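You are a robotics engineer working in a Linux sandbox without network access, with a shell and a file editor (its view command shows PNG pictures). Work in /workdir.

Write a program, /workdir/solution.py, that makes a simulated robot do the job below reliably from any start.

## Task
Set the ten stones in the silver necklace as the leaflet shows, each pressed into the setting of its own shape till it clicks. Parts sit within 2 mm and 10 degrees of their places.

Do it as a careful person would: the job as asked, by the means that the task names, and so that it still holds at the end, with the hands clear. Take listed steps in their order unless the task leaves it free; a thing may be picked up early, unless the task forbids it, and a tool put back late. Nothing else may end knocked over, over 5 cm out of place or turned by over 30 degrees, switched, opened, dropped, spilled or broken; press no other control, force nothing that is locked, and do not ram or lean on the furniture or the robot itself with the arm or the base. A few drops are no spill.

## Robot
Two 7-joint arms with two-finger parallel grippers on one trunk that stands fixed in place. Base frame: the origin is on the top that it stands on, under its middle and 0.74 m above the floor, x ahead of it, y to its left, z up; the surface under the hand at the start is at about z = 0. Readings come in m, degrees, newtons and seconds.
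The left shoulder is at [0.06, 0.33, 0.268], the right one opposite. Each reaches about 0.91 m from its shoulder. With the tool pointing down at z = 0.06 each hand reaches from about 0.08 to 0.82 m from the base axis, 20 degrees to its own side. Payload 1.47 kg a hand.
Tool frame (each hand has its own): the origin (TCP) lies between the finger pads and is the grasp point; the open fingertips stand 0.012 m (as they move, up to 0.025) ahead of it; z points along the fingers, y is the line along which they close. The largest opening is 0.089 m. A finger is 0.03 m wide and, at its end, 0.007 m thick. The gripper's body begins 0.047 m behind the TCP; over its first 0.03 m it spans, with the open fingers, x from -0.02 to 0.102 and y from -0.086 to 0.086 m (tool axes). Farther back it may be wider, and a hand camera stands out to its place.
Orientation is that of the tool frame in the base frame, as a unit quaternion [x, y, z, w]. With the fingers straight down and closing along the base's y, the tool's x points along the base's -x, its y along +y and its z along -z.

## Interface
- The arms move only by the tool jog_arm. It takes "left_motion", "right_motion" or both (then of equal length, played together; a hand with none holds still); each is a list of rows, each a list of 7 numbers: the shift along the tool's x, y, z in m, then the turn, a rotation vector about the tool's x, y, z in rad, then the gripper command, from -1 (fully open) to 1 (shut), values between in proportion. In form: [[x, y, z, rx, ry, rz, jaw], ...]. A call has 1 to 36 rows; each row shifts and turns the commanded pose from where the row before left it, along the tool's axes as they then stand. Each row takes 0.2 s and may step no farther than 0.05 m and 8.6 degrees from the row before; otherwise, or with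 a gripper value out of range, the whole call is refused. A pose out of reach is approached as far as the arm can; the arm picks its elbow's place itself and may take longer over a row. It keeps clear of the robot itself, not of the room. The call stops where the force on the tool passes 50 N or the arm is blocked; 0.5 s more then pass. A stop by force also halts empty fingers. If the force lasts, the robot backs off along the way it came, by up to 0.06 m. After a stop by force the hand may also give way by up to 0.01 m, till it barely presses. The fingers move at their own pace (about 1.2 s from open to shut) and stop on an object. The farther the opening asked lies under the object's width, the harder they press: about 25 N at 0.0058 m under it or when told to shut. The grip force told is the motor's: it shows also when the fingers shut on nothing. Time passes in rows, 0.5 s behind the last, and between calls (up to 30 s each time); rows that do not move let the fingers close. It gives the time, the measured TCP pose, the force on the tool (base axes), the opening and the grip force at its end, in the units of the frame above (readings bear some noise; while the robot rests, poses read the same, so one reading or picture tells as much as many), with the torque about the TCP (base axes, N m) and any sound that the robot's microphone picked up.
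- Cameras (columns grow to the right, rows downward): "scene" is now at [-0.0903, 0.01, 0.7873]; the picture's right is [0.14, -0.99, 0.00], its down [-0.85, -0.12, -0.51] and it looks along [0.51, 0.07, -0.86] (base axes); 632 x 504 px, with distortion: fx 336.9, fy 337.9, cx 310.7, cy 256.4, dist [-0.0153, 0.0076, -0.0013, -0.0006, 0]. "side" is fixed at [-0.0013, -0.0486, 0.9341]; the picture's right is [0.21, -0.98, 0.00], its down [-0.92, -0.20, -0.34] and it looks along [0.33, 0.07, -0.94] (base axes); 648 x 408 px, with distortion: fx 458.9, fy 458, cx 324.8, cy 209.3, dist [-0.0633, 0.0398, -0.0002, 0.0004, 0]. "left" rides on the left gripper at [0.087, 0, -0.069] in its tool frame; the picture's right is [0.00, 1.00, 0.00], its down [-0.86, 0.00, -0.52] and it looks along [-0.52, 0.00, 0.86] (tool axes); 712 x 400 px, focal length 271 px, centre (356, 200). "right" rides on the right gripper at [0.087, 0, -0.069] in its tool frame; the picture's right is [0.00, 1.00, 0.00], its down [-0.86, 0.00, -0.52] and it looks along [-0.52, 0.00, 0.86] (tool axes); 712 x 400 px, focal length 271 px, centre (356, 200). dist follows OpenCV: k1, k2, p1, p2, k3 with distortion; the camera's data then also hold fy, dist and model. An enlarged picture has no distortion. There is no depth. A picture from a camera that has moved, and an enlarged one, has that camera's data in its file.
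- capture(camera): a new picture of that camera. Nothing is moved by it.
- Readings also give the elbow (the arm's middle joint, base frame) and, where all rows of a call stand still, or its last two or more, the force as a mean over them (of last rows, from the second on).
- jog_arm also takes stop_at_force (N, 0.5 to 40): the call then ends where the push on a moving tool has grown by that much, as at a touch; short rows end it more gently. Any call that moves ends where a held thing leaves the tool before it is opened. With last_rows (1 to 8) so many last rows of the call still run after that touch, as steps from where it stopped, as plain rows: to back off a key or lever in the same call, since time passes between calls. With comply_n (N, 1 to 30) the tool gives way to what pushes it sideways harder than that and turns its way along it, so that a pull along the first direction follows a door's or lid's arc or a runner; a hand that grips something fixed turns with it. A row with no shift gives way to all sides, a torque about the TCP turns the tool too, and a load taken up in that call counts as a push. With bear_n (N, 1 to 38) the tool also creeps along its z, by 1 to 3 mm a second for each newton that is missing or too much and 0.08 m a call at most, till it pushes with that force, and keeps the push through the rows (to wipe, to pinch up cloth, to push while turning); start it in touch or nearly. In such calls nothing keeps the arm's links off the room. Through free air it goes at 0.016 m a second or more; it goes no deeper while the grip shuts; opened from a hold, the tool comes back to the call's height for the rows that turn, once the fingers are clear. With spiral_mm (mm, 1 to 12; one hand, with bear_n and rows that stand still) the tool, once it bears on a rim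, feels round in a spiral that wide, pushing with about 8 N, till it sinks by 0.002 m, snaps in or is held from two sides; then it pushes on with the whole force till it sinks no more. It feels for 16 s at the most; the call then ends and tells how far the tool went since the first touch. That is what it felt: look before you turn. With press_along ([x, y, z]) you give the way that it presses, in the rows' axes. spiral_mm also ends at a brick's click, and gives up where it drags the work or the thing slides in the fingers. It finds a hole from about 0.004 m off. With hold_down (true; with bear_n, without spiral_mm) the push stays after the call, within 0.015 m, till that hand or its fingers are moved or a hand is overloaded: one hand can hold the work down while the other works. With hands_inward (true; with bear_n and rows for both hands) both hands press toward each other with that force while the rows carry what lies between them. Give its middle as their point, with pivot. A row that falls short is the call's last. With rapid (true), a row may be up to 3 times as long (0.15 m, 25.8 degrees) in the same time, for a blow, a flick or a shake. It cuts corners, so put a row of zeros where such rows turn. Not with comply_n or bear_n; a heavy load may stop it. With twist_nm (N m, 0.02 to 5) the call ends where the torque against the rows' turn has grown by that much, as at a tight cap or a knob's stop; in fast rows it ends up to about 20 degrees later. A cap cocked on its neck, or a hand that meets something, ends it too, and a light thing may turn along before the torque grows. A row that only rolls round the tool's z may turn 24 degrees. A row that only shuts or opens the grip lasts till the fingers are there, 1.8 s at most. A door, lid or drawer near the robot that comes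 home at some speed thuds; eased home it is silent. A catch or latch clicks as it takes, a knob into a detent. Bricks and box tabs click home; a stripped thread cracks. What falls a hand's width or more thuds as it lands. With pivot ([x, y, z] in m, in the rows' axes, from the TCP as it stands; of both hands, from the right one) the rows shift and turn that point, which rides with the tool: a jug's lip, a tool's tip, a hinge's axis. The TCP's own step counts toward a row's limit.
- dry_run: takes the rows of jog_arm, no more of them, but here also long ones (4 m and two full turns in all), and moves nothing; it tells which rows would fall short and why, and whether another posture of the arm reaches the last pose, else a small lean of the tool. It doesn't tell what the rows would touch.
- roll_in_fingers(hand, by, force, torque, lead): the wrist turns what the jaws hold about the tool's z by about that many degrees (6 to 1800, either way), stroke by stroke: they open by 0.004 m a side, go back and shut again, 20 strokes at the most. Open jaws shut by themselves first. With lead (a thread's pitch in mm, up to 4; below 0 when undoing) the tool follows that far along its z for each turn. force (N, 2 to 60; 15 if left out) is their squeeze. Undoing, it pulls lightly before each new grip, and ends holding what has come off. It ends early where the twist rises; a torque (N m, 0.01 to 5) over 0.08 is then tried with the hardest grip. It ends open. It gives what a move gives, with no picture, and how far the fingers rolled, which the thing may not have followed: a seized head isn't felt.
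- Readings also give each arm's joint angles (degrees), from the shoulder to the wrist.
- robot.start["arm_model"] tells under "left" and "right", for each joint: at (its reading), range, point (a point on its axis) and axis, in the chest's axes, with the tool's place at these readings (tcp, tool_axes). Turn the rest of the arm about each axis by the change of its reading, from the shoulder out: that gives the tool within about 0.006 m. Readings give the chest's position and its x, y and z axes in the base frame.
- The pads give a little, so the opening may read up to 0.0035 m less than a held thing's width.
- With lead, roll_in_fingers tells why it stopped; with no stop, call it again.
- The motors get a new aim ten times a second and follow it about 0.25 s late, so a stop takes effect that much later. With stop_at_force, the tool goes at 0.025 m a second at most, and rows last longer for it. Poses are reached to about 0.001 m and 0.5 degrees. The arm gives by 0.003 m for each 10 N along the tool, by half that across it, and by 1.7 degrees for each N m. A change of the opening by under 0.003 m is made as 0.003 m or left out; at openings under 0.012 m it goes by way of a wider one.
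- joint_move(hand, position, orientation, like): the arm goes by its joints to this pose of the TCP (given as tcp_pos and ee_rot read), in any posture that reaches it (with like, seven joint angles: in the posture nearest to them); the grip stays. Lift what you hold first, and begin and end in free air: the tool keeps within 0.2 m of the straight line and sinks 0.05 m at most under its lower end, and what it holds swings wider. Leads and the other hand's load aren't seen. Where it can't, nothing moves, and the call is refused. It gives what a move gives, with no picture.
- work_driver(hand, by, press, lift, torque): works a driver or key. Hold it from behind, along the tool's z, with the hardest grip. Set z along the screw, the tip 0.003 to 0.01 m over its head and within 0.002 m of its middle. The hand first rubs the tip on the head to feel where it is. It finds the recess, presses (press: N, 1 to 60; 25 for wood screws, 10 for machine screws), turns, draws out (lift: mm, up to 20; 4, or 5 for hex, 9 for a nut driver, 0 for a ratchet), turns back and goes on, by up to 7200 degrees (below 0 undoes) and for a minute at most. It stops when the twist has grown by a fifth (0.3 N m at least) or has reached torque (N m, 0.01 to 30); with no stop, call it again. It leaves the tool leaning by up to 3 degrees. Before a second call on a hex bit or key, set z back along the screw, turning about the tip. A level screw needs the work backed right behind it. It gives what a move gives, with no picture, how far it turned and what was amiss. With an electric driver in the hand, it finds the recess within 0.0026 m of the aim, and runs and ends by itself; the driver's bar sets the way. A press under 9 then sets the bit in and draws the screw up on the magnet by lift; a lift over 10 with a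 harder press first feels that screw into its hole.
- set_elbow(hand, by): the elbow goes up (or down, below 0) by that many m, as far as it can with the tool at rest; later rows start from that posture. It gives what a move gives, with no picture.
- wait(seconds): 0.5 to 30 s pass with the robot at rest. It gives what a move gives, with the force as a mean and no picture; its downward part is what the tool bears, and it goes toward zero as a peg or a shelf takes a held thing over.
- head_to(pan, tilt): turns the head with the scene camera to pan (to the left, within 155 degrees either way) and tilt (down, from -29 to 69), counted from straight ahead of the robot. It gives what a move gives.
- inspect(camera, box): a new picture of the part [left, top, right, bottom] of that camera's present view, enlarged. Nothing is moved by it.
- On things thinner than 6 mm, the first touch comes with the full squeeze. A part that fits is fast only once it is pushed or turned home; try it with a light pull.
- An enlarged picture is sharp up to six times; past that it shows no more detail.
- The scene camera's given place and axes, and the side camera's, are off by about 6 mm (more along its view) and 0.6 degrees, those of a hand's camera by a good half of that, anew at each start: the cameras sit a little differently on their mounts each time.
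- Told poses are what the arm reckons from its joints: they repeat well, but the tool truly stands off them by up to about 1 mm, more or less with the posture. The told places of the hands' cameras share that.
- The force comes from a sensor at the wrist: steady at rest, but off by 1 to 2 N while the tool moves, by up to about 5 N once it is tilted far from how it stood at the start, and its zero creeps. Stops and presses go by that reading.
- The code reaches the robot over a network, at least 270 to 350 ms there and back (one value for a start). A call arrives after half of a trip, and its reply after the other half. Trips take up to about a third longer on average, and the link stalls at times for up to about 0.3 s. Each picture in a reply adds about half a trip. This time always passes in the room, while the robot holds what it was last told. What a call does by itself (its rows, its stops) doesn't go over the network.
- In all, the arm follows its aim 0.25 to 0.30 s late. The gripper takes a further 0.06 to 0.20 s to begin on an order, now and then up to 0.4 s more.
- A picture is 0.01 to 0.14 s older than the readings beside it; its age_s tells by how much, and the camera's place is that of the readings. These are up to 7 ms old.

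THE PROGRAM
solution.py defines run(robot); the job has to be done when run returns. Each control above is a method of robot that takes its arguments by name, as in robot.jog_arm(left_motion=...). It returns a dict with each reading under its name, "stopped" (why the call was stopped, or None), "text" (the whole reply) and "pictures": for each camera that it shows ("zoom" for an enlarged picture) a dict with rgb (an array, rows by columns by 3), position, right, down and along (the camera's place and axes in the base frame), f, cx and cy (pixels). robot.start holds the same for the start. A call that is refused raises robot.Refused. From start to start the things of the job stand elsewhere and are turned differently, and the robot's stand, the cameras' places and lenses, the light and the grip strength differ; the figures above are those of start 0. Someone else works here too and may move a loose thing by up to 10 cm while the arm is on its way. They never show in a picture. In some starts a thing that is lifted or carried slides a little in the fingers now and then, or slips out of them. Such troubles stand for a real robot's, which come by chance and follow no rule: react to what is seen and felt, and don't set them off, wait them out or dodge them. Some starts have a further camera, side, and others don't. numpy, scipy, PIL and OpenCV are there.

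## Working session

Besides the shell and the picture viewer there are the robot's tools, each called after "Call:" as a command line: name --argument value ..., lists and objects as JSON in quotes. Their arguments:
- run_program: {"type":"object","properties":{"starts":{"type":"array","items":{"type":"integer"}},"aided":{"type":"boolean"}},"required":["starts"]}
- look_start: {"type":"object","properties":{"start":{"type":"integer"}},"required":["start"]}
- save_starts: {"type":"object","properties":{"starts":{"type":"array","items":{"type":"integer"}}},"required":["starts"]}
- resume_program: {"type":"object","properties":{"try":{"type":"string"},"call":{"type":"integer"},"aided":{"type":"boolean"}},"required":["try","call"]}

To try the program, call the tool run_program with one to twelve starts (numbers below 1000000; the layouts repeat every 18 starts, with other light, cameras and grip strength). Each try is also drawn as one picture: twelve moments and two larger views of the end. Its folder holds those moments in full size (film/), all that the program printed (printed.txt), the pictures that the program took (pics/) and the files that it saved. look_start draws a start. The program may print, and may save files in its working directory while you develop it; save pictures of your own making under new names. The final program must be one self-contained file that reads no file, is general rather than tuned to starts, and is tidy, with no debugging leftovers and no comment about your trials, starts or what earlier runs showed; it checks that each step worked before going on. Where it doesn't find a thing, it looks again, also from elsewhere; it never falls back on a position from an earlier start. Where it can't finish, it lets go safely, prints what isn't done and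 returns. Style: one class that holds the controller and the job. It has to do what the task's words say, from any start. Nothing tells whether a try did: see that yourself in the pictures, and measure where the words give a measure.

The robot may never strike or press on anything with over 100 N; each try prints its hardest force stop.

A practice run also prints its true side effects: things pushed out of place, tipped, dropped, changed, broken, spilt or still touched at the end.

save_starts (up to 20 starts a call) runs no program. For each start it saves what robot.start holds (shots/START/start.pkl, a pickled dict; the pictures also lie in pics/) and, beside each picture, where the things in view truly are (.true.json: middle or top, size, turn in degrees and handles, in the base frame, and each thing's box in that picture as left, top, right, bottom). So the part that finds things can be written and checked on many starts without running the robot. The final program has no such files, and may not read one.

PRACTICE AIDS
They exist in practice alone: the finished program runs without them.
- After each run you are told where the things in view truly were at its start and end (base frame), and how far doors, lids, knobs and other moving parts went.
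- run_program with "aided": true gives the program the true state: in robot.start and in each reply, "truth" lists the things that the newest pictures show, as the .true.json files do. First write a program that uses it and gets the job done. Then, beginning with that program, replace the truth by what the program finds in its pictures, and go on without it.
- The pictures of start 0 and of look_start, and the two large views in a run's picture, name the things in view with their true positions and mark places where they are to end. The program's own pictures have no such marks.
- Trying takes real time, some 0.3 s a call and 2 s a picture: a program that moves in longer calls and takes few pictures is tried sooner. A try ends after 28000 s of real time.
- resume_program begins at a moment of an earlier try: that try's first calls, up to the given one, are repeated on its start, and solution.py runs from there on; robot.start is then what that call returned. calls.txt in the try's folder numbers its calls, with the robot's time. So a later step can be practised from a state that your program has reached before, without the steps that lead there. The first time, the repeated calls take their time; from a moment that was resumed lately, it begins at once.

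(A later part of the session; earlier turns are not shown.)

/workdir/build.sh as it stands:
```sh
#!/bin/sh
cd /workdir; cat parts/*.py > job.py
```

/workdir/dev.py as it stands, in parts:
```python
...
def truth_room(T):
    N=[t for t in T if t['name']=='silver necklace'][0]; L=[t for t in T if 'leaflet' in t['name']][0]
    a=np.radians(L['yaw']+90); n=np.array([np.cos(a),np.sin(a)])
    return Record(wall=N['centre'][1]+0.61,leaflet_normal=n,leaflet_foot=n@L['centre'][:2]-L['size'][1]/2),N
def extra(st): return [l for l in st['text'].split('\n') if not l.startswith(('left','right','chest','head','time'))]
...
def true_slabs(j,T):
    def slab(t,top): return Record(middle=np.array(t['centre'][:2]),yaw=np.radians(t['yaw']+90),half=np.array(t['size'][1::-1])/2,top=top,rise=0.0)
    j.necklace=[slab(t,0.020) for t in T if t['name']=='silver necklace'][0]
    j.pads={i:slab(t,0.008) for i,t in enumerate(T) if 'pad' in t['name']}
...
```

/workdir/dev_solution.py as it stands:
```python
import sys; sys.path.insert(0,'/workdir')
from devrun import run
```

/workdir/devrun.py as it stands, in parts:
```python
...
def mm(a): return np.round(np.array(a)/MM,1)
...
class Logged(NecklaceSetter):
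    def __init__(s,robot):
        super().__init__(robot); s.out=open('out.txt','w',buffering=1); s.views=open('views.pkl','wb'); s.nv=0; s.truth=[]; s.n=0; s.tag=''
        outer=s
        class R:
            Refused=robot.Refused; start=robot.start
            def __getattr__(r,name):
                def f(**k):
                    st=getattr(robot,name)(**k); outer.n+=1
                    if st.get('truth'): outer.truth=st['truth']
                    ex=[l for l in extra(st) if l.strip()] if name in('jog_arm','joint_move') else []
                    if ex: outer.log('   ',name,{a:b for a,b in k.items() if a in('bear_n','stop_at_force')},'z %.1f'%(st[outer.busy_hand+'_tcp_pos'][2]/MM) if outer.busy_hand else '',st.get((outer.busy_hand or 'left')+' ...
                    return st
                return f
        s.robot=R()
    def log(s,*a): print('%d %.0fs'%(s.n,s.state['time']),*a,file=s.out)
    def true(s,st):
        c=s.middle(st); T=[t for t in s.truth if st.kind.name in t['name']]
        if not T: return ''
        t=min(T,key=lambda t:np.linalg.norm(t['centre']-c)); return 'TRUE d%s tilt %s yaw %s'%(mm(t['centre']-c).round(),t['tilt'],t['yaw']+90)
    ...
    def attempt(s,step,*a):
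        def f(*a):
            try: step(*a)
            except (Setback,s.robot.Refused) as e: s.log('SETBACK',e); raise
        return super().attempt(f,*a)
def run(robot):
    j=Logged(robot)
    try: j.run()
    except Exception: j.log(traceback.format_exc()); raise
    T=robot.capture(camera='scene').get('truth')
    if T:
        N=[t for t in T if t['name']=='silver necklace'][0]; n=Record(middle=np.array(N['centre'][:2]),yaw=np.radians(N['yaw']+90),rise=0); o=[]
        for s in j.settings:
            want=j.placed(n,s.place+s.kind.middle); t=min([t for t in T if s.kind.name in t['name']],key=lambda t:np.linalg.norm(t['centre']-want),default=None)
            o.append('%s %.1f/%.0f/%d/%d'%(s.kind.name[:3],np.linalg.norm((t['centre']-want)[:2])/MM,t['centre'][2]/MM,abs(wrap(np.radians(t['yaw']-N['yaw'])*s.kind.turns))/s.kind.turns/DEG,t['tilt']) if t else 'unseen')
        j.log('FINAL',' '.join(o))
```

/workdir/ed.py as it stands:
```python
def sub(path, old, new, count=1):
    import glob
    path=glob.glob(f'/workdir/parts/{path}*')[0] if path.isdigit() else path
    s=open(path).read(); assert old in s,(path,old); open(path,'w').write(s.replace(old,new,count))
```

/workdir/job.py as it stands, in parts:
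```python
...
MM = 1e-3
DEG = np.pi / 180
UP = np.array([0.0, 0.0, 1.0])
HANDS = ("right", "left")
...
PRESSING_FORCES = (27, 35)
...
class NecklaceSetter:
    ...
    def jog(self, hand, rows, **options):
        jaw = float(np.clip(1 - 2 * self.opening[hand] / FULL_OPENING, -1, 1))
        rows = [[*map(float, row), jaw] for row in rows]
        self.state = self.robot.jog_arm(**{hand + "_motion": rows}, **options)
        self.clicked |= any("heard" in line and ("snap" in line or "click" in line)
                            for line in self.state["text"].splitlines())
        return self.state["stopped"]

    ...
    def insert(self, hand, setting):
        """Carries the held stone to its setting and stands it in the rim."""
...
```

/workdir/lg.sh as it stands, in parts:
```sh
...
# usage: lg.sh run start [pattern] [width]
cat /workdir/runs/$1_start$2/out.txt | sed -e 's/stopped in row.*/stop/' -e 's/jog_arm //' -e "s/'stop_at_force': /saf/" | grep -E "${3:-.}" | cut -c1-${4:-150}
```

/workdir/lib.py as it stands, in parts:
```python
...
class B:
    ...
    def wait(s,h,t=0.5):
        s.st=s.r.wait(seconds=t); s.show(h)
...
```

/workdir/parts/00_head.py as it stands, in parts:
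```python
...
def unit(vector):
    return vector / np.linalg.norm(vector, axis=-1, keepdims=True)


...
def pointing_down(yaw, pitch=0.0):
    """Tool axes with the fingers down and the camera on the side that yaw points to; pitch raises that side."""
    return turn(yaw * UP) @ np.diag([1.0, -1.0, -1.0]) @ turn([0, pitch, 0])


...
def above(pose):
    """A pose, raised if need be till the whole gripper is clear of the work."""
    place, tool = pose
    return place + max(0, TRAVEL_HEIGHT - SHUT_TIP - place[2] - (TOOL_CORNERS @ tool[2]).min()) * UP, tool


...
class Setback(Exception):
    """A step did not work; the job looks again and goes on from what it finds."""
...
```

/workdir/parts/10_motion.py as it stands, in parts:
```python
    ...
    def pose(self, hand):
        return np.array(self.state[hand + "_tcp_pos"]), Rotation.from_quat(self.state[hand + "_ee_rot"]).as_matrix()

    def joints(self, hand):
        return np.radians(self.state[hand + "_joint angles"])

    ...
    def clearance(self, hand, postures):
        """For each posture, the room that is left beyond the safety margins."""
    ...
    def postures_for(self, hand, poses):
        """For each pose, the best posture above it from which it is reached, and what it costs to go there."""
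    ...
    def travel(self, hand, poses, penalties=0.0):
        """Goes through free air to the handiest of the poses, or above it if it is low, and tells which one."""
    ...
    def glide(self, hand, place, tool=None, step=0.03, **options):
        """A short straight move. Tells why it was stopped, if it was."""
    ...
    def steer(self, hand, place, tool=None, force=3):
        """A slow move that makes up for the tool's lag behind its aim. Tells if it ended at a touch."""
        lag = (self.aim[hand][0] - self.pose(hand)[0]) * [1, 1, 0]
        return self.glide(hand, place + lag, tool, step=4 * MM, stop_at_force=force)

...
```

Call:
run_program --starts '[37,41,48,52,39,40]' --aided true

```text
start 37: the program crashed; ended at 885 s after 529 calls; force stops 0; side effects: none; picture: runs/020_start37/film.png
truly, at the start (base frame, m): large oval turquoise middle [0.293, 0.268, 0.007], turned -102.0 degrees; amber drop middle [0.303, -0.243, 0.014], turned -16.0 degrees; oval amethyst middle [0.263, -0.31, 0.014], turned -95.0 degrees; oval amethyst middle [0.237, 0.249, 0.014], turned 89.0 degrees; square jade middle [0.306, 0.124, 0.01], turned 43.0 degrees; square jade middle [0.336, -0.285, 0.014], turned -90.0 degrees; six-sided lapis middle [0.281, -0.18, 0.006], turned -147.0 degrees; six-sided lapis middle [0.197, 0.15, 0.014], turned 43.0 degrees; round carnelian middle [0.357, 0.104, 0.006], turned -61.0 degrees; round carnelian middle [0.336, -0.225, 0.014], turned -80.0 degrees; necklace leaflet middle [0.569, -0.027, 0.133], turned -88.0 degrees; grey stone pad middle [0.28, -0.255, 0.004], turned -90.0 degrees; cream stone pad middle [0.273, 0.192, 0.004], turned -88.0 degrees; silver necklace middle [0.31, -0.03, 0.013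], turned -90.0 degrees
truly, at the end (base frame, m): large oval turquoise middle [0.256, -0.03, 0.028], turned -90.0 degrees; amber drop middle [0.214, -0.03, 0.028], turned -90.0 degrees; oval amethyst middle [0.267, -0.068, 0.028], turned -91.0 degrees; oval amethyst middle [0.267, 0.008, 0.028], turned 92.0 degrees; square jade middle [0.287, 0.035, 0.027], turned 90.0 degrees; square jade middle [0.287, -0.095, 0.027], turned -180.0 degrees; six-sided lapis middle [0.314, -0.111, 0.028], turned -150.0 degrees; six-sided lapis middle [0.314, 0.051, 0.028], turned 30.0 degrees; round carnelian middle [0.345, 0.057, 0.028], turned -127.0 degrees; round carnelian middle [0.345, -0.117, 0.028], turned -67.0 degrees
All ten stones are set.
Traceback (most recent call last):
  File "/workdir/devrun.py", line 61, in run
    N=[t for t in T if t['name']=='silver necklace'][0]; n=Record(middle=np.array(N['centre'][:2]),yaw=np.radians(N['yaw']+90),rise=0); o=[]
      ~~~~~~~~~~~~~~~~~~~~~~~~~~~~~~~~~~~~~~~~~~~~~~^^^
IndexError: list index out of range

start 41: the program crashed; ended at 943 s after 564 calls; force stops 0; side effects: none; picture: runs/020_start41/film.png
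truly, at the start (base frame, m): large oval turquoise middle [0.286, 0.215, 0.015], turned -90.0 degrees; amber drop middle [0.24, -0.239, 0.014], turned -119.0 degrees; oval amethyst middle [0.204, -0.141, 0.014], turned 67.0 degrees; oval amethyst middle [0.131, 0.171, 0.006], turned -178.0 degrees; square jade middle [0.232, 0.22, 0.014], turned 162.0 degrees; square jade middle [0.291, -0.243, 0.014], turned -97.0 degrees; six-sided lapis middle [0.206, -0.186, 0.014], turned 114.0 degrees; six-sided lapis middle [0.177, 0.283, 0.014], turned 119.0 degrees; round carnelian middle [0.33, 0.207, 0.006], turned 41.0 degrees; round carnelian middle [0.178, -0.276, 0.007], turned -9.0 degrees; necklace leaflet middle [0.533, 0.039, 0.133], turned -90.0 degrees; silver necklace middle [0.26, 0.02, 0.013], turned -90.0 degrees; grey stone pad middle [0.239, -0.206, 0.004], turned -97.0 degrees; cream stone pad middle [0.23, 0.245, 0.004], turned -90.0 degrees
truly, at the end (base frame, m): large oval turquoise middle [0.206, 0.02, 0.028], turned -90.0 degrees; amber drop middle [0.164, 0.02, 0.028], turned -90.0 degrees; oval amethyst middle [0.217, -0.018, 0.028], turned 90.0 degrees; oval amethyst middle [0.217, 0.058, 0.028], turned 90.0 degrees; square jade middle [0.237, 0.085, 0.027], turned 180.0 degrees; square jade middle [0.237, -0.045, 0.027], turned 180.0 degrees; six-sided lapis middle [0.264, -0.061, 0.028], turned -30.0 degrees; six-sided lapis middle [0.264, 0.101, 0.028], turned -150.0 degrees; round carnelian middle [0.295, 0.107, 0.028], turned 137.0 degrees; round carnelian middle [0.295, -0.067, 0.028], turned -127.0 degrees
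Setback: the turquoise does not enter its setting
Setback: the carnelian did not click
All ten stones are set.
Traceback (most recent call last):
  File "/workdir/devrun.py", line 61, in run
    N=[t for t in T if t['name']=='silver necklace'][0]; n=Record(middle=np.array(N['centre'][:2]),yaw=np.radians(N['yaw']+90),rise=0); o=[]
      ~~~~~~~~~~~~~~~~~~~~~~~~~~~~~~~~~~~~~~~~~~~~~~^^^
IndexError: list index out of range

start 48: the program crashed; ended at 1019 s after 618 calls; force stops 0; side effects: none; picture: runs/020_start48/film.png
truly, at the start (base frame, m): large oval turquoise middle [0.317, 0.154, 0.015], turned 21.0 degrees; amber drop middle [0.281, -0.181, 0.01], turned 6.0 degrees; oval amethyst middle [0.227, -0.264, 0.014], turned -141.0 degrees; oval amethyst middle [0.221, 0.27, 0.006], turned 126.0 degrees; square jade middle [0.224, 0.166, 0.014], turned 38.0 degrees; square jade middle [0.286, -0.285, 0.014], turned -90.0 degrees; six-sided lapis middle [0.179, -0.276, 0.014], turned 7.0 degrees; six-sided lapis middle [0.322, 0.267, 0.006], turned 166.0 degrees; round carnelian middle [0.13, 0.133, 0.006], turned -147.0 degrees; round carnelian middle [0.216, -0.33, 0.006], turned 11.0 degrees; necklace leaflet middle [0.514, 0.038, 0.133], turned -88.0 degrees; grey stone pad middle [0.23, -0.255, 0.004], turned -90.0 degrees; cream stone pad middle [0.23, 0.195, 0.004], turned -90.0 degrees; silver necklace middle [0.26, -0.03, 0.013], turned -90.0 degrees
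truly, at the end (base frame, m): large oval turquoise middle [0.206, -0.03, 0.028], turned -90.0 degrees; amber drop middle [0.164, -0.03, 0.028], turned -90.0 degrees; oval amethyst middle [0.217, -0.068, 0.028], turned -90.0 degrees; oval amethyst middle [0.217, 0.008, 0.028], turned 89.0 degrees; square jade middle [0.237, 0.035, 0.027], turned 0.0 degrees; square jade middle [0.237, -0.095, 0.027], turned 90.0 degrees; six-sided lapis middle [0.264, -0.111, 0.028], turned 150.0 degrees; six-sided lapis middle [0.264, 0.051, 0.028], turned 150.0 degrees; round carnelian middle [0.295, 0.057, 0.028], turned -64.0 degrees; round carnelian middle [0.295, -0.117, 0.028], turned 5.0 degrees
Setback: something is in the way over the setting
Setback: the right arm was stopped: stopped (right hand): the held thing left the tool; the commanded pose is now the measured one
Setback: the left arm finds no free way
Setback: the left arm finds no free way
Setback: the left arm finds no free way
Setback: the left arm finds no free way
Setback: the carnelian is not where it was
All ten stones are set.
Traceback (most recent call last):
  File "/workdir/devrun.py", line 61, in run
    N=[t for t in T if t['name']=='silver necklace'][0]; n=Record(middle=np.array(N['centre'][:2]),yaw=np.radians(N['yaw']+90),rise=0); o=[]
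      ~~~~~~~~~~~~~~~~~~~~~~~~~~~~~~~~~~~~~~~~~~~~~~^^^
IndexError: list index out of range

start 52: the program crashed; ended at 1151 s after 668 calls; force stops 0; side effects: none; picture: runs/020_start52/film.png
truly, at the start (base frame, m): large oval turquoise middle [0.223, 0.285, 0.015], turned 163.0 degrees; amber drop middle [0.253, -0.131, 0.009], turned 50.0 degrees; oval amethyst middle [0.231, -0.253, 0.014], turned -83.0 degrees; oval amethyst middle [0.13, 0.178, 0.01], turned 136.0 degrees; square jade middle [0.272, 0.246, 0.014], turned -141.0 degrees; square jade middle [0.286, -0.235, 0.014], turned -90.0 degrees; six-sided lapis middle [0.204, -0.162, 0.014], turned 174.0 degrees; six-sided lapis middle [0.124, 0.223, 0.008], turned 80.0 degrees; round carnelian middle [0.332, 0.238, 0.006], turned 67.0 degrees; round carnelian middle [0.285, -0.197, 0.014], turned -129.0 degrees; necklace leaflet middle [0.51, -0.04, 0.133], turned -87.0 degrees; silver necklace middle [0.26, 0.02, 0.013], turned -90.0 degrees; cream stone pad middle [0.223, 0.238, 0.004], turned -88.0 degrees; grey stone pad middle [0.23, -0.205, 0.004], turned -90.0 degrees
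truly, at the end (base frame, m): large oval turquoise middle [0.206, 0.02, 0.028], turned 90.0 degrees; amber drop middle [0.164, 0.02, 0.028], turned -90.0 degrees; oval amethyst middle [0.217, -0.018, 0.028], turned -90.0 degrees; oval amethyst middle [0.217, 0.058, 0.028], turned 91.0 degrees; square jade middle [0.237, 0.085, 0.027], turned -90.0 degrees; square jade middle [0.237, -0.044, 0.027], turned -90.0 degrees; six-sided lapis middle [0.264, -0.061, 0.028], turned 30.0 degrees; six-sided lapis middle [0.264, 0.101, 0.028], turned 30.0 degrees; round carnelian middle [0.295, 0.107, 0.028], turned 153.0 degrees; round carnelian middle [0.295, -0.067, 0.028], turned 143.0 degrees
Setback: the right arm finds no free way
Setback: the right arm finds no free way
Setback: the right arm finds no free way
Setback: the right arm finds no free way
Setback: the right arm finds no free way
Setback: the right arm finds no free way
Setback: the right arm finds no free way
Setback: the right arm finds no free way
Setback: the carnelian did not click
All ten stones are set.
Traceback (most recent call last):
  File "/workdir/devrun.py", line 61, in run
    N=[t for t in T if t['name']=='silver necklace'][0]; n=Record(middle=np.array(N['centre'][:2]),yaw=np.radians(N['yaw']+90),rise=0); o=[]
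      ~~~~~~~~~~~~~~~~~~~~~~~~~~~~~~~~~~~~~~~~~~~~~~^^^
IndexError: list index out of range

start 39: the program crashed; ended at 674 s after 431 calls; force stops 0; side effects: none; picture: runs/020_start39/film.png
truly, at the start (base frame, m): large oval turquoise middle [0.411, 0.176, 0.012], turned 82.0 degrees; amber drop middle [0.368, -0.187, 0.014], turned 157.0 degrees; oval amethyst middle [0.35, -0.257, 0.014], turned 158.0 degrees; oval amethyst middle [0.356, 0.323, 0.006], turned 27.0 degrees; square jade middle [0.354, 0.194, 0.014], turned -145.0 degrees; square jade middle [0.404, -0.246, 0.014], turned -64.0 degrees; six-sided lapis middle [0.339, -0.132, 0.006], turned 40.0 degrees; six-sided lapis middle [0.413, 0.319, 0.006], turned 93.0 degrees; round carnelian middle [0.228, 0.278, 0.006], turned -44.0 degrees; round carnelian middle [0.264, -0.172, 0.006], turned 133.0 degrees; necklace leaflet middle [0.605, -0.068, 0.133], turned -87.0 degrees; grey stone pad middle [0.341, -0.243, 0.004], turned -64.0 degrees; cream stone pad middle [0.33, 0.245, 0.004], turned -90.0 degrees; silver necklace middle [0.36, 0.02, 0.013], turned -90.0 degrees
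truly, at the end (base frame, m): large oval turquoise middle [0.306, 0.02, 0.028], turned 90.0 degrees; amber drop middle [0.264, 0.02, 0.028], turned -90.0 degrees; oval amethyst middle [0.317, -0.018, 0.028], turned -89.0 degrees; oval amethyst middle [0.317, 0.058, 0.028], turned 90.0 degrees; square jade middle [0.337, 0.085, 0.027], turned -90.0 degrees; square jade middle [0.337, -0.045, 0.027], turned 0.0 degrees; six-sided lapis middle [0.364, -0.061, 0.028], turned 30.0 degrees; six-sided lapis middle [0.364, 0.101, 0.028], turned 90.0 degrees; round carnelian middle [0.395, 0.107, 0.028], turned 44.0 degrees; round carnelian middle [0.395, -0.067, 0.028], turned 161.0 degrees
Setback: the amethyst is not where it was
All ten stones are set.
Traceback (most recent call last):
  File "/workdir/devrun.py", line 61, in run
    N=[t for t in T if t['name']=='silver necklace'][0]; n=Record(middle=np.array(N['centre'][:2]),yaw=np.radians(N['yaw']+90),rise=0); o=[]
      ~~~~~~~~~~~~~~~~~~~~~~~~~~~~~~~~~~~~~~~~~~~~~~^^^
IndexError: list index out of range

start 40: the program crashed; ended at 833 s after 483 calls; force stops 0; side effects: none; picture: runs/020_start40/film.png
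truly, at the start (base frame, m): large oval turquoise middle [0.337, 0.134, 0.015], turned -58.0 degrees; amber drop middle [0.272, -0.256, 0.014], turned 40.0 degrees; oval amethyst middle [0.284, -0.301, 0.014], turned -2.0 degrees; oval amethyst middle [0.373, 0.188, 0.011], turned -77.0 degrees; square jade middle [0.275, 0.153, 0.014], turned -105.0 degrees; square jade middle [0.336, -0.285, 0.014], turned -90.0 degrees; six-sided lapis middle [0.237, -0.197, 0.014], turned -10.0 degrees; six-sided lapis middle [0.292, 0.271, 0.006], turned -132.0 degrees; round carnelian middle [0.193, 0.269, 0.006], turned -39.0 degrees; round carnelian middle [0.38, -0.197, 0.006], turned -88.0 degrees; necklace leaflet middle [0.576, -0.017, 0.133], turned -88.0 degrees; grey stone pad middle [0.28, -0.255, 0.004], turned -90.0 degrees; cream stone pad middle [0.28, 0.195, 0.004], turned -90.0 degrees; silver necklace middle [0.31, -0.03, 0.013], turned -90.0 degrees
truly, at the end (base frame, m): large oval turquoise middle [0.256, -0.03, 0.028], turned -91.0 degrees; amber drop middle [0.214, -0.03, 0.028], turned -90.0 degrees; oval amethyst middle [0.267, -0.068, 0.028], turned 92.0 degrees; oval amethyst middle [0.267, 0.008, 0.028], turned -90.0 degrees; square jade middle [0.287, 0.035, 0.027], turned -90.0 degrees; square jade middle [0.287, -0.095, 0.027], turned -90.0 degrees; six-sided lapis middle [0.314, -0.111, 0.028], turned -30.0 degrees; six-sided lapis middle [0.314, 0.051, 0.028], turned -150.0 degrees; round carnelian middle [0.345, 0.057, 0.028], turned -94.0 degrees; round carnelian middle [0.345, -0.117, 0.028], turned -176.0 degrees
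Setback: the jade is not where it was
All ten stones are set.
Traceback (most recent call last):
  File "/workdir/devrun.py", line 61, in run
    N=[t for t in T if t['name']=='silver necklace'][0]; n=Record(middle=np.array(N['centre'][:2]),yaw=np.radians(N['yaw']+90),rise=0); o=[]
      ~~~~~~~~~~~~~~~~~~~~~~~~~~~~~~~~~~~~~~~~~~~~~~^^^
IndexError: list index out of range
```

```bash
cd /workdir; python - <<'EOF'
from ed import sub
sub('devrun.py',"T=robot.capture(camera='scene').get('truth')\n    if T:\n        N=[t for t in T if t['name']=='silver necklace'][0];","T=robot.capture(camera='scene').get('truth')\n    if T:\n        N=[t for t in T+j.seen if t['name']=='silver necklace'][0];")
sub('devrun.py',"if st.get('truth'): outer.truth=st['truth']","if st.get('truth'): outer.truth=st['truth']; outer.seen=[t for t in st['truth']+outer.seen if 'necklace' in t['name']][:6]")
sub('devrun.py',"s.truth=[];","s.truth=[]; s.seen=[];")
sub('devrun.py',"except (Setback,s.robot.Refused) as e: s.log('SETBACK',e); raise","except (Setback,s.robot.Refused) as e: s.log('SETBACK',str(e)[:70],'/'.join(f.name for f in traceback.extract_tb(e.__traceback__)[2:])); raise")
sub('devrun.py',"st=getattr(robot,name)(**k); outer.n+=1","""try: st=getattr(robot,name)(**k)
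                    except robot.Refused as e: outer.n+=1; outer.log('REFUSED',name,np.round(k.get('position',0),3),str(e)[:200]); raise
                    outer.n+=1""")
EOF
grep -B9 -A8 "does not enter\|not click" runs/020_start41/out.txt | sed -e 's/stopped in row.*/stop/' -e 's/jog_arm //' -e "s/'stop_at_force': /saf/" | cut -c1-150; echo; grep -B12 -A8 "not click" runs/020_start52/out.txt | sed -e 's/stopped in row.*/stop/' -e 's/jog_arm //' -e "s/'stop_at_force': /saf/" | cut -c1-150
```

```text
38 67s ready namespace(middle=array([0.2599, 0.0202]), yaw=np.float64(0.0008632242994962855), half=array([0.1225, 0.125 ]), top=0.02, rise=np.float64(
38 67s == work turquoise [-54.   0.   0.]
49 85s pose right turquoise [286.3 216.1   8. ] tilt 0 yaw 1 sup 0.78 patch 2.5 lead 15.0 TRUE d[-0. -1. -0.] tilt 0 yaw 0.0
49 85s pick right cost 2.4 pitch 0 w 23.0 play -0.0 x 0.0 depth 3.8 
53 92s   refit [-0.2  0.2 -0. ] spin 0.1 sup 0.90 patch 1.4 TRUE d[-0. -1. -0.] tilt 0 yaw 0.0
56 99s   width 22.6 held [-0.7  0.  28.8]
61 105s   necklace [260.4  20.9] rise -0.2 yaw 0.00 189
62 105s   slide sup 0.75 shift -0.75 pitch 0
65 110s     {saf11} z 53.1 [-1.1, -2.0, -0.2] stop
65 112s SETBACK the turquoise does not enter its setting
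65 112s == work turquoise [-54.   0.   0.]
68 119s   let go [290.7  20.7  19.9] tilt 0 yaw 0.0 off [73.5 37.9 -4.7] w 22.6
77 131s pose right turquoise [291.1  21.5  20.4] tilt 1 yaw -1 sup 0.97 patch 4.3 lead 15.1 TRUE d[-0. -0. -0.] tilt 0 yaw -1.0
77 131s pick right cost 2.6 pitch 0 w 23.0 play -0.0 x 0.0 depth 3.8 
81 138s   refit [-0.3  0.2 -0. ] spin 0.7 sup 0.97 patch 7.0 TRUE d[ 0. -0. -0.] tilt 0 yaw -1.0
84 144s   width 22.6 held [ 0.6  0.  28.8]
88 148s   necklace [260.4  20.8] rise 0.1 yaw 0.00 190
89 148s   slide sup 0.73 shift 1.00 pitch 0
--
423 702s pose right carnelian [330.5 208.1  -0. ] tilt 1 yaw -127 sup 0.91 patch 1.6 lead 8.9 TRUE d[-1. -1.  0.] tilt 0 yaw 131.0
423 702s pick right cost 3.7 pitch 0 w 14.0 play 0.0 x -8.0 depth 2.8 
427 710s   refit [-0.1 -0.2 -0. ] spin 0.1 sup 0.89 patch 1.4 TRUE d[-0. -1. -0.] tilt 0 yaw 131.0
430 716s   width 14.0 held [-8.  -0.  28.6]
434 722s   necklace [260.3  20.6] rise -0.1 yaw 0.11 62
435 722s   slide sup 0.81 shift 0.50 pitch 0
439 730s   let go [295.2 107.8  23.1] tilt 0 yaw -29.7 off [-0.2 -0.1 -1.6] w 14.0
442 733s   refit [ 0.8  0.2 -0. ] spin 0.0 sup 0.98 patch 7.8 TRUE d[-0. -2. -0.] tilt 0 yaw 227.0
445 737s     {saf3} z 58.9 [-0.6, -0.2, 1.1] stop
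448 745s SETBACK the carnelian did not click
448 745s == work carnelian [35.3 87.2  0. ]
457 757s pose right carnelian [294.6 108.1  23.6] tilt 9 yaw 156 sup 0.90 patch 6.4 lead 4.6 TRUE d[-1. -1. -0.] tilt 0 yaw 227.0
462 764s     {saf3} z 58.7 [-0.6, 0.1, 1.4] stop
463 766s     {'bear_n': 27} z 57.3 [-5.8, -9.7, 26.3] heard: snap
464 770s == work carnelian [ 35.3 -87.2   0. ]
477 790s pose left carnelian [ 178.9 -270.5    6.7] tilt 90 yaw -6 sup 0.85 patch 4.3 lead 10.8 TRUE d[0. 0. 0.] tilt 90 yaw 81.0
477 790s pick left cost 19.4 pitch -30 w 14.0 play 0.0 x 7.3 depth 3.3 RELEASE -30
481 800s   refit [ 0.6  0.2 -0.3] spin -0.1 sup 0.92 patch 2.4 TRUE d[-0. -0.  0.] tilt 90 yaw 81.0

555 973s     {saf3} z 59.0 [-0.1, 0.2, 0.7] stop
556 974s     {'bear_n': 27} z 57.5 [-6.7, 10.6, 27.9] heard: snap
557 978s == work carnelian [35.3 87.2  0. ]
571 1002s pose right carnelian [332.7 239.1  -0.1] tilt 1 yaw -11 sup 0.93 patch 1.0 lead 10.2 TRUE d[-1. -1.  0.] tilt 0 yaw 157.0
571 1002s pick right cost 2.2 pitch 0 w 14.0 play 0.0 x 0.0 depth 2.8 
575 1009s   refit [ 0.2  0.  -0. ] spin -0.0 sup 0.90 patch 0.2 TRUE d[-1. -1.  0.] tilt 0 yaw 157.0
578 1016s   width 14.0 held [-0.2 -0.  28.5]
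583 1023s   necklace [260.5  20.5] rise -0.1 yaw 0.08 68
584 1023s   slide sup 0.65 shift 0.25 pitch 0
588 1030s   let go [295.5 108.1  23.3] tilt 0 yaw 75.2 off [-0.2  0.3 -1.4] w 14.0
591 1033s   refit [ 0.6  0.3 -0. ] spin -0.4 sup 0.96 patch 9.7 TRUE d[-1. -2. -0.] tilt 0 yaw 243.0
594 1036s     {saf3} z 59.0 [0.2, -1.1, 0.3] stop
597 1045s SETBACK the carnelian did not click
597 1045s == work carnelian [35.3 87.2  0. ]
606 1057s pose right carnelian [295.  108.2  23.4] tilt 7 yaw -82 sup 0.91 patch 4.2 lead 2.8 TRUE d[-1. -1. -0.] tilt 0 yaw 243.0
608 1060s pose right carnelian [295.1 108.2  23.3] tilt 6 yaw -82 sup 0.92 patch 3.6 lead 3.0 TRUE d[-1. -1. -0.] tilt 0 yaw 243.0
613 1068s     {saf3} z 58.9 [0.0, -0.9, 0.3] stop
615 1072s     {'bear_n': 35} z 57.5 [-7.9, -16.3, 35.5] heard: snap
616 1076s == work carnelian [ 35.3 -87.2   0. ]
629 1099s pose left carnelian [ 285.7 -196.7    8.1] tilt 1 yaw -150 sup 0.93 patch 0.4 lead 10.9 TRUE d[-1. -0. -0.] tilt 0 yaw -39.0
629 1099s pick left cost 1.9 pitch 0 w 14.0 play 0.0 x 0.0 depth 2.8 
```

```bash
cd /workdir; grep -B5 -A1 "in the way\|no free" runs/020_start48/out.txt | sed -e 's/stopped in row.*/stop/' -e 's/jog_arm //' -e "s/'stop_at_force': /saf/" | cut -c1-130; echo;  grep -B2 "no free" runs/020_start52/out.txt | cut -c1-130; grep -i -c "refus" runs/020_start*/calls.txt; grep -i "refus" runs/020_start52/calls.txt | head -5 | cut -c1-250
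```

```text
285 468s   refit [-0.  -0.3 -0. ] spin 0.1 sup 0.87 patch 1.3 TRUE d[-0. -0.  0.] tilt 0 yaw 0.0
288 474s   width 16.1 held [ 0.5 -0.  28.4]
293 481s   necklace [259.7 -29.4] rise -0.4 yaw 0.20 86
294 481s   slide sup 0.88 shift 2.75 pitch 0
296 484s     {saf3} z 55.8 [-0.1, -0.6, 0.2] stop
296 486s SETBACK something is in the way over the setting
296 486s == work jade [-23.1 -64.8   0. ]
--
421 680s     {saf3} z 59.0 [-0.4, -0.4, 1.3] stop
422 682s     {'bear_n': 27} z 57.4 [-5.5, 8.3, 27.0] heard: snap
423 686s == work lapis [  4.2 -81.4   0. ]
433 699s pose left lapis [ 179.3 -275.9    7.8] tilt 0 yaw -22 sup 0.85 patch 2.4 lead 11.6 TRUE d[-0. -0.  0.] tilt 0 yaw 97.0
433 699s pick left cost 2.5 pitch -10 w 15.6 play 0.0 x 1.5 depth 3.0 RELEASE -10
435 707s SETBACK the left arm finds no free way
435 707s == work lapis [  4.2 -81.4   0. ]
442 718s pose left lapis [ 179.7 -275.7    7.9] tilt 0 yaw -23 sup 0.86 patch 1.6 lead 12.2 TRUE d[-1. -0.  0.] tilt 0 yaw 97.0
442 718s pick left cost 2.6 pitch -10 w 15.6 play 0.0 x 1.5 depth 3.0 RELEASE -10
443 724s SETBACK the left arm finds no free way
443 724s == work lapis [  4.2 -81.4   0. ]
450 736s pose left lapis [ 179.5 -275.7    7.8] tilt 0 yaw -23 sup 0.85 patch 1.8 lead 12.1 TRUE d[-0. -0.  0.] tilt 0 yaw 97.0
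450 736s pick left cost 2.6 pitch -10 w 15.6 play -0.0 x 1.5 depth 3.0 RELEASE -10
451 743s SETBACK the left arm finds no free way
451 743s == work lapis [  4.2 -81.4   0. ]
458 754s pose left lapis [ 179.4 -275.8    7.9] tilt 0 yaw 157 sup 0.85 patch 1.6 lead 11.9 TRUE d[-0. -0.  0.] tilt 0 yaw 97.0
458 754s pick left cost 2.6 pitch -10 w 15.6 play 0.0 x 1.5 depth 3.0 RELEASE -10
459 761s SETBACK the left arm finds no free way
466 774s scan right [259.9 -29.9   0. ] 2

145 246s pose right amethyst [134.6 178.9   5.4] tilt 40 yaw -121 sup 0.84 patch 2.4 lead 14.5 TRUE d[-1. -1. -0.] tilt 41 yaw 227
145 246s pick right cost 8.2 pitch -30 w 20.3 play 2.3 x 0.6 depth 3.0 RELEASE 0
148 257s SETBACK the right arm finds no free way
--
157 270s pose right amethyst [134.8 178.8   5.7] tilt 41 yaw -123 sup 0.84 patch 2.3 lead 14.3 TRUE d[-1. -1. -0.] tilt 41 yaw 227
157 270s pick right cost 8.1 pitch -30 w 20.2 play 2.3 x 0.5 depth 3.2 RELEASE 10
159 280s SETBACK the right arm finds no free way
--
168 293s pose right amethyst [134.8 179.    5.7] tilt 41 yaw -123 sup 0.84 patch 2.4 lead 13.4 TRUE d[-1. -1. -0.] tilt 41 yaw 227
168 293s pick right cost 8.1 pitch -30 w 20.2 play 2.3 x 0.5 depth 3.2 RELEASE 0
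170 302s SETBACK the right arm finds no free way
--
178 313s pose right amethyst [134.8 178.9   5.7] tilt 42 yaw -124 sup 0.84 patch 2.5 lead 14.5 TRUE d[-1. -1. -0.] tilt 41 yaw 227
178 313s pick right cost 8.1 pitch -30 w 20.2 play 2.3 x 0.5 depth 3.1 RELEASE 10
180 323s SETBACK the right arm finds no free way
--
209 371s pose right amethyst [134.6 179.1   5.6] tilt 40 yaw -122 sup 0.83 patch 2.5 lead 14.7 TRUE d[-1. -1. -0.] tilt 41 yaw 227
209 371s pick right cost 8.7 pitch -30 w 20.3 play 2.3 x 0.5 depth 3.1 RELEASE 0
212 382s SETBACK the right arm finds no free way
--
222 396s pose right amethyst [134.8 179.    5.7] tilt 42 yaw -121 sup 0.86 patch 2.7 lead 16.1 TRUE d[-1. -1. -0.] tilt 41 yaw 227
222 396s pick right cost 10.0 pitch -30 w 20.4 play 2.2 x 0.5 depth 3.1 RELEASE 10
226 409s SETBACK the right arm finds no free way
--
235 423s pose right amethyst [134.7 178.9   5.6] tilt 41 yaw -122 sup 0.85 patch 2.4 lead 14.6 TRUE d[-1. -1. -0.] tilt 41 yaw 227
235 423s pick right cost 10.8 pitch 0 w 20.1 play 2.2 x 10.0 depth 9.0 RELEASE -20
236 431s SETBACK the right arm finds no free way
--
244 444s pose right amethyst [134.7 178.8   5.6] tilt 40 yaw -122 sup 0.84 patch 2.4 lead 16.2 TRUE d[-1. -1. -0.] tilt 41 yaw 227
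244 444s pick right cost 10.8 pitch 10 w 20.3 play 2.3 x 11.0 depth 5.0 RELEASE -20
245 451s SETBACK the right arm finds no free way
runs/020_start37/calls.txt:0
runs/020_start39/calls.txt:0
runs/020_start40/calls.txt:0
runs/020_start41/calls.txt:0
runs/020_start48/calls.txt:0
runs/020_start52/calls.txt:0
```

```bash
cd /workdir; sed -n 143,152p runs/020_start52/calls.txt | cut -c1-200; cat > solution.py <<'EOF'
import sys; sys.path.insert(0,'/workdir')
from devrun import *
def run(robot):
    j=Logged(robot); T=json.load(open('/workdir/shots/16/pics/000_scene.true.json'))['things']
    true_slabs(j,T); j.room=truth_room(T)[0]; j.busy_hand='right'; j.opening['right']=0.026
    h='right'
    print(np.degrees(j.joints(h)).round(), j.pose(h)[0], j.pose('left')[0])
    for pitch in (-30,0,10):
      for yaw in range(0,360,30):
        tool=pointing_down(yaw*DEG,pitch*DEG); pose=(np.array([0.1335,0.178,0.008])-tool[:,2]*0.022,tool)
        q,c=j.postures_for(h,[pose])
        if not np.isfinite(c[0]): continue
        n=j.n
        try: j.travel(h,[pose]); r='ok'
        except Setback as e: r='FAIL'
        print(pitch,yaw,'%.1f'%c[0],'clear %.0f'%(j.clearance(h,q)[0]/MM),r,j.n-n)
    print(open('out.txt').read()[:1500])
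EOF
```

```text
143 244.5 s joint_move
144 246.4 s joint_move
145 246.7 s inspect
146 253.6 s jog_arm
147 255.3 s joint_move
148 257.1 s joint_move
149 259.9 s joint_move
150 261.3 s joint_move
151 261.7 s inspect
152 262.3 s inspect
```

Call:
resume_program --try "020_start52" --call 145

```text
start 52: the program ran to its end; ended at 312 s after 35 calls; force stops 0; side effects: none; picture: runs/021_start52/film.png
truly, at the start (base frame, m): large oval turquoise middle [0.223, 0.285, 0.015], turned 163.0 degrees; amber drop middle [0.253, -0.131, 0.009], turned 50.0 degrees; oval amethyst middle [0.231, -0.253, 0.014], turned -83.0 degrees; oval amethyst middle [0.13, 0.178, 0.01], turned 136.0 degrees; square jade middle [0.272, 0.246, 0.014], turned -141.0 degrees; square jade middle [0.286, -0.235, 0.014], turned -90.0 degrees; six-sided lapis middle [0.204, -0.162, 0.014], turned 174.0 degrees; six-sided lapis middle [0.124, 0.223, 0.008], turned 80.0 degrees; round carnelian middle [0.332, 0.238, 0.006], turned 67.0 degrees; round carnelian middle [0.285, -0.197, 0.014], turned -129.0 degrees; necklace leaflet middle [0.51, -0.04, 0.133], turned -87.0 degrees; silver necklace middle [0.26, 0.02, 0.013], turned -90.0 degrees; cream stone pad middle [0.223, 0.238, 0.004], turned -88.0 degrees; grey stone pad middle [0.23, -0.205, 0.004], turned -90.0 degrees
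truly, at the end (base frame, m): large oval turquoise middle [0.206, 0.02, 0.028], turned 90.0 degrees; amber drop middle [0.164, 0.02, 0.028], turned -90.0 degrees; oval amethyst middle [0.231, -0.253, 0.014], turned -83.0 degrees; oval amethyst middle [0.13, 0.178, 0.01], turned 137.0 degrees; square jade middle [0.272, 0.246, 0.014], turned -141.0 degrees; square jade middle [0.286, -0.235, 0.014], turned -90.0 degrees; six-sided lapis middle [0.204, -0.162, 0.014], turned 174.0 degrees; six-sided lapis middle [0.124, 0.223, 0.008], turned 80.0 degrees; round carnelian middle [0.332, 0.238, 0.006], turned 67.0 degrees; round carnelian middle [0.285, -0.197, 0.014], turned -129.0 degrees; cream stone pad middle [0.223, 0.238, 0.004], turned -88.0 degrees; silver necklace middle [0.26, 0.02, 0.013], turned -90.0 degrees; grey stone pad middle [0.23, -0.205, 0.004], turned -90.0 degrees; necklace leaflet middle [0.51, -0.04, 0.133], turned -87.0 degrees
[ 57.  38.  19.  91. -14.  54. -24.] [0.2422 0.2504 0.0808] [0.3304 0.4988 0.4999]
-30 0 0.5 clear 43 ok 2
-30 30 0.4 clear 20 ok 1
-30 180 1.3 clear 2 FAIL 4
-30 270 1.7 clear 12 ok 3
-30 300 1.4 clear 36 ok 4
-30 330 0.3 clear 58 ok 1
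0 0 0.6 clear 19 ok 2
0 30 0.3 clear 19 FAIL 1
0 60 0.3 clear 24 FAIL 1
0 180 0.8 clear 21 ok 2
0 210 0.6 clear 19 ok 1
0 240 1.1 clear 22 ok 1
0 300 1.8 clear 24 ok 3
0 330 0.4 clear 22 ok 1
10 0 0.6 clear 7 FAIL 1
10 30 0.5 clear 19 FAIL 1
10 60 0.5 clear 24 ok 1
10 180 0.7 clear 28 ok 2
10 210 0.7 clear 20 ok 1
10 240 1.6 clear 3 ok 2
7 258s REFUSED joint_move [0.123 0.178 0.085] it found no way there; nothing moved
18 277s REFUSED joint_move [0.134 0.178 0.081] it found no way there; nothing moved
19 277s REFUSED joint_move [0.134 0.178 0.081] it found no way there; nothing moved
28 298s REFUSED joint_move [0.13  0.178 0.083] it found no way there; nothing moved
29 298s REFUSED joint_move [0.13  0.176 0.083] it found no way there; nothing moved
```

```bash
cd /workdir; grep -h "heard" runs/020_start*/out.txt | sed -e 's/jog_arm //' | awk '{print $4,$6,$7,$8,$9}' | tr '\n' ';' | cut -c1-2500; cat > solution.py <<'EOF'
import sys; sys.path.insert(0,'/workdir')
from devrun import *
def run(robot):
    j=Logged(robot); h='right'; j.busy_hand=h; j.opening[h]=0
    p0,R=j.pose(h); d=unit((j.arms[h].points[0]-p0)*[1,1,0]); print(p0,d)
    for ease,n,opt in ((3,3,{}),(0,3,{}),(1.5,3,{}),(4.5,3,{}),(3,6,{}),(0,3,dict(comply_n=2))):
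        rows=np.zeros((8,6)); rows[:n,:3]=R.T@d*ease*MM/n
        try: j.jog(h,rows,bear_n=27,**opt)
        except robot.Refused as e: print(e); continue
        print(ease,n,opt,j.state[h+'_contact_force'],mm(j.pose(h)[0]-p0),extra(j.state))
        j.state=robot.wait(seconds=0.5); print('   after',j.state[h+'_contact_force'],mm(j.pose(h)[0]-p0))
        j.aim[h]=j.pose(h); j.glide(h,p0+5*MM*UP,R); print('   up',mm(j.pose(h)[0]-p0)); j.steer(h,p0-3*MM*UP); print('   touch',mm(j.pose(h)[0]-p0))
EOF
```

```text
27} 59.6 [-5.2, -9.2, 27.7];27} 58.7 [-3.5, 9.9, 27.0];27} 57.9 [-5.1, -9.0, 26.0];27} 58.4 [-6.1, 10.7, 26.5];27} 57.4 [-5.1, -9.1, 26.5];27} 57.9 [-4.5, 11.0, 25.9];27} 57.6 [-7.8, -9.2, 27.1];27} 58.4 [-6.8, 12.9, 27.0];27} 57.3 [-6.2, -8.9, 25.9];27} 58.0 [-7.0, 11.0, 26.3];27} 59.1 [-5.8, -8.4, 26.9];27} 58.6 [-7.5, 8.2, 26.6];27} 58.3 [-7.8, 7.4, 26.8];27} 58.4 [-6.4, 8.9, 26.3];27} 56.8 [-7.8, -12.2, 27.0];27} 56.7 [-6.5, -6.4, 25.1];27} 58.0 [-7.9, 8.1, 26.8];27} 58.3 [-7.8, 10.3, 27.0];27} 56.9 [-7.7, -8.9, 26.5];27} 58.1 [-7.7, 9.9, 27.1];27} 59.2 [-6.5, -8.1, 25.6];27} 57.8 [-5.3, 10.7, 26.9];27} 57.7 [-6.0, -9.7, 29.1];27} 57.1 [-6.3, 10.2, 26.5];27} 57.1 [-6.5, -9.1, 26.6];27} 56.4 [-4.3, 10.9, 27.2];27} 57.5 [-6.9, -9.4, 26.5];27} 56.9 [-6.1, 10.3, 25.0];27} 57.1 [-5.7, -7.5, 26.4];27} 56.7 [-5.7, 9.5, 25.9];27} 59.2 [-5.8, -11.5, 27.7];27} 58.3 [-3.9, 10.0, 29.3];27} 57.8 [-5.0, -9.4, 25.6];27} 57.8 [-5.5, 9.1, 26.9];27} 57.2 [-5.6, -10.0, 26.7];27} 57.2 [-4.9, 9.1, 25.9];27} 57.4 [-6.9, -10.6, 27.8];27} 57.7 [-5.6, 8.3, 26.2];27} 57.3 [-5.8, -9.7, 26.3];27} 57.6 [-4.9, 9.7, 27.2];27} 59.9 [-5.4, -11.1, 28.2];27} 58.2 [-4.1, 9.7, 27.2];27} 58.1 [-4.9, -9.5, 26.8];27} 57.7 [-3.3, 10.6, 27.0];27} 57.6 [-5.9, -9.4, 27.0];27} 57.4 [-5.3, 9.9, 26.1];27}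 57.4 [-5.5, 8.3, 27.0];27} 57.6 [-4.5, 10.9, 27.5];27} 57.6 [-6.3, -8.8, 27.2];27} 57.3 [-5.9, 9.1, 26.9];27} 59.4 [-4.4, -10.9, 24.8];27} 58.1 [-3.8, -11.5, 28.8];27} 57.9 [-3.3, 7.8, 26.7];27} 57.8 [-5.5, 10.4, 29.0];27} 57.5 [-5.0, -11.3, 26.1];27} 57.3 [-4.9, 9.3, 25.6];27} 57.7 [-5.9, 7.3, 26.7];27} 57.5 [-6.7, 10.6, 27.9];35} 57.5 [-7.9, -16.3, 35.5];35} 57.2 [-7.3, 11.0, 34.7];
```

Call:
resume_program --try "020_start52" --call 594

```text
start 52: the program ran to its end; ended at 1072 s after 24 calls; force stops 0; side effects: neck stone8 is still touched; picture: runs/022_start52/film.png
truly, at the start (base frame, m): large oval turquoise middle [0.223, 0.285, 0.015], turned 163.0 degrees; amber drop middle [0.253, -0.131, 0.009], turned 50.0 degrees; oval amethyst middle [0.231, -0.253, 0.014], turned -83.0 degrees; oval amethyst middle [0.13, 0.178, 0.01], turned 136.0 degrees; square jade middle [0.272, 0.246, 0.014], turned -141.0 degrees; square jade middle [0.286, -0.235, 0.014], turned -90.0 degrees; six-sided lapis middle [0.204, -0.162, 0.014], turned 174.0 degrees; six-sided lapis middle [0.124, 0.223, 0.008], turned 80.0 degrees; round carnelian middle [0.332, 0.238, 0.006], turned 67.0 degrees; round carnelian middle [0.285, -0.197, 0.014], turned -129.0 degrees; necklace leaflet middle [0.51, -0.04, 0.133], turned -87.0 degrees; silver necklace middle [0.26, 0.02, 0.013], turned -90.0 degrees; cream stone pad middle [0.223, 0.238, 0.004], turned -88.0 degrees; grey stone pad middle [0.23, -0.205, 0.004], turned -90.0 degrees
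truly, at the end (base frame, m): large oval turquoise middle [0.206, 0.02, 0.028], turned 90.0 degrees; amber drop middle [0.164, 0.02, 0.028], turned -90.0 degrees; oval amethyst middle [0.217, -0.018, 0.028], turned -91.0 degrees; oval amethyst middle [0.217, 0.058, 0.03], turned 73.0 degrees; square jade middle [0.237, 0.085, 0.027], turned -90.0 degrees; square jade middle [0.237, -0.044, 0.027], turned -90.0 degrees; six-sided lapis middle [0.264, -0.061, 0.028], turned 30.0 degrees; six-sided lapis middle [0.264, 0.101, 0.028], turned 30.0 degrees; round carnelian middle [0.295, 0.107, 0.028], turned 153.0 degrees; round carnelian middle [0.285, -0.197, 0.014], turned -129.0 degrees; silver necklace middle [0.26, 0.02, 0.013], turned -90.0 degrees; cream stone pad middle [0.223, 0.238, 0.004], turned -88.0 degrees; necklace leaflet middle [0.51, -0.04, 0.133], turned -87.0 degrees; grey stone pad middle [0.23, -0.205, 0.004], turned -90.0 degrees
[0.2954 0.1078 0.0592] [-0.4733 -0.8809  0.    ]
3 3 {} [-4.1, -7.2, 25.8] [ 0.3  1.2 -1.6] ['heard: snap']
   after [-4.0, -6.9, 25.6] [ 0.4  1.3 -1.6]
   up [ 0.1  0.3 -1.5]
   touch [ 0.   0.1 -1.2]
0 3 {} [-4.9, -11.4, 25.7] [ 0.7  1.1 -1.7] []
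   after [-4.7, -11.3, 25.3] [ 0.9  1.2 -1.7]
   up [ 0.9  1.1 -1.5]
   touch [ 0.4  0.5 -1.2]
1.5 3 {} [-4.9, -10.6, 26.1] [ 0.7  0.8 -1.6] []
   after [-4.6, -10.3, 25.9] [ 0.9  0.8 -1.6]
   up [ 0.8  0.7 -1.5]
   touch [ 0.1  0.  -1.2]
4.5 3 {} [-2.6, -5.3, 26.3] [-0.3 -0.7 -1.7] []
   after [-2.2, -4.7, 26.2] [-0.2 -0.6 -1.7]
   up [-0.3 -0.8 -1.5]
   touch [-0.7 -1.3 -1.4]
3 6 {} [-4.6, -9.4, 25.6] [-0.6 -1.1 -1.8] []
   after [-4.3, -9.1, 25.4] [-0.4 -1.  -1.8]
   up [-0.3 -1.3 -1.6]
   touch [-1.1 -2.6 -1.3]
0 3 {'comply_n': 2} [-0.9, -3.6, 28.3] [-1.2 -2.8 -1.7] []
   after [-1.0, -3.7, 28.2] [-1.1 -2.8 -1.7]
   up [-0.9 -2.9 -1.5]
   touch [-1.2 -3.  -1.2]
```

```bash
cd /workdir; export OMP_NUM_THREADS=1 OPENBLAS_NUM_THREADS=1; cat > e3.py <<'EOF'
from ed import sub
sub('00','ATTEMPTS = 14\nPRESSING_FORCES = (27, 35)\n','''ATTEMPTS = 20
# Each press, in newtons, and how far the tool is eased toward its shoulder, as the arm gives outward under load.
PRESSES = ((27, 4 * MM), (35, 1.2 * MM))
''')
sub('60','''        for force in PRESSING_FORCES:
            self.jog(hand, np.zeros((8, 6)), bear_n=force)
''','''        inward = unit((self.arms[hand].points[0] - top) * [1, 1, 0]) @ self.aim[hand][1]
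        for force, ease in PRESSES:
            self.jog(hand, np.outer(np.arange(8) < 3, [*inward * ease / 3, 0, 0, 0]), bear_n=force)
''')
sub('00','        self.parked = {}\n','        self.parked = {}\n        self.unreached = {hand: [] for hand in HANDS}\n')
sub('10','0.5 * np.maximum(0, 1 - room / 0.03)','3 * np.maximum(0, 1 - room / 0.04) ** 2')
sub('10','''        cost = (cost + 0.5 * np.linalg''','''        for place, tool in self.unreached[hand]:
            cost += 20 * ((np.linalg.norm(highs - place, axis=1) < 0.03) & ((tools * tool).sum((1, 2)) > 2.8))
        cost = (cost + 0.5 * np.linalg''')
sub('10','''                return index
''','''                return index
            self.unreached[hand].append(above(poses[index]))
''')
sub('60','''        if self.glide(hand, place + 0.012 * UP, tool, stop_at_force=4) or self.steer(hand, place + 4 * MM * UP):
            raise Setback("something is in the way over the setting")
''','''        self.glide(hand, place + 0.012 * UP, tool, stop_at_force=4)
        self.steer(hand, place + 4 * MM * UP, tool)
''')
sub('60','self.steer(hand, place - 1.7 * MM * UP, force=11)','self.steer(hand, place - 1.7 * MM * UP, tool, force=11)')
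EOF
python e3.py && rm e3.py; ./build.sh; cp dev_solution.py solution.py; python ksim.py 3 5 8 12 16 | cut -c1-330
```

```text
(5, 3) 389 calls 37s All ten stones are set. | relay amet t0 r c4 p0>0 play1.9; relay lapi t0 r c4 p-20>-20 play-0.0; relay carn t89 l c22 p-30>-30 play0.0; relay carn t90 r c10 p-10>60 play0.0
(8, 3) 421 calls 45s All ten stones are set. | relay amet t31 r c5 p0>-20 play0.2; relay amet t0 l c6 p-20>-20 play0.1; relay lapi t179 r c37 p-20>60 play2.0; DROP 14; relay lapi t90 l c12 p50>-20 play2.0; relay carn t90 r c10 p0>60 play0.0
(12, 3) 361 calls 35s All ten stones are set. | relay ambe t20 l c2 p20>0 play0.0; relay amet t0 r c6 p0>0 play2.1; relay lapi t0 l c5 p-20>-20 play0.0
(16, 3) 399 calls 46s All ten stones are set. | relay ambe t34 r c9 p-30>0 play3.0; relay ambe t0 r c2 p0>0 play0.0; relay amet t40 r c10 p-30>10 play1.9; relay lapi t91 r c24 p-30>0 play-0.0; relay lapi t90 r c10 p-10>60 play0.8
```

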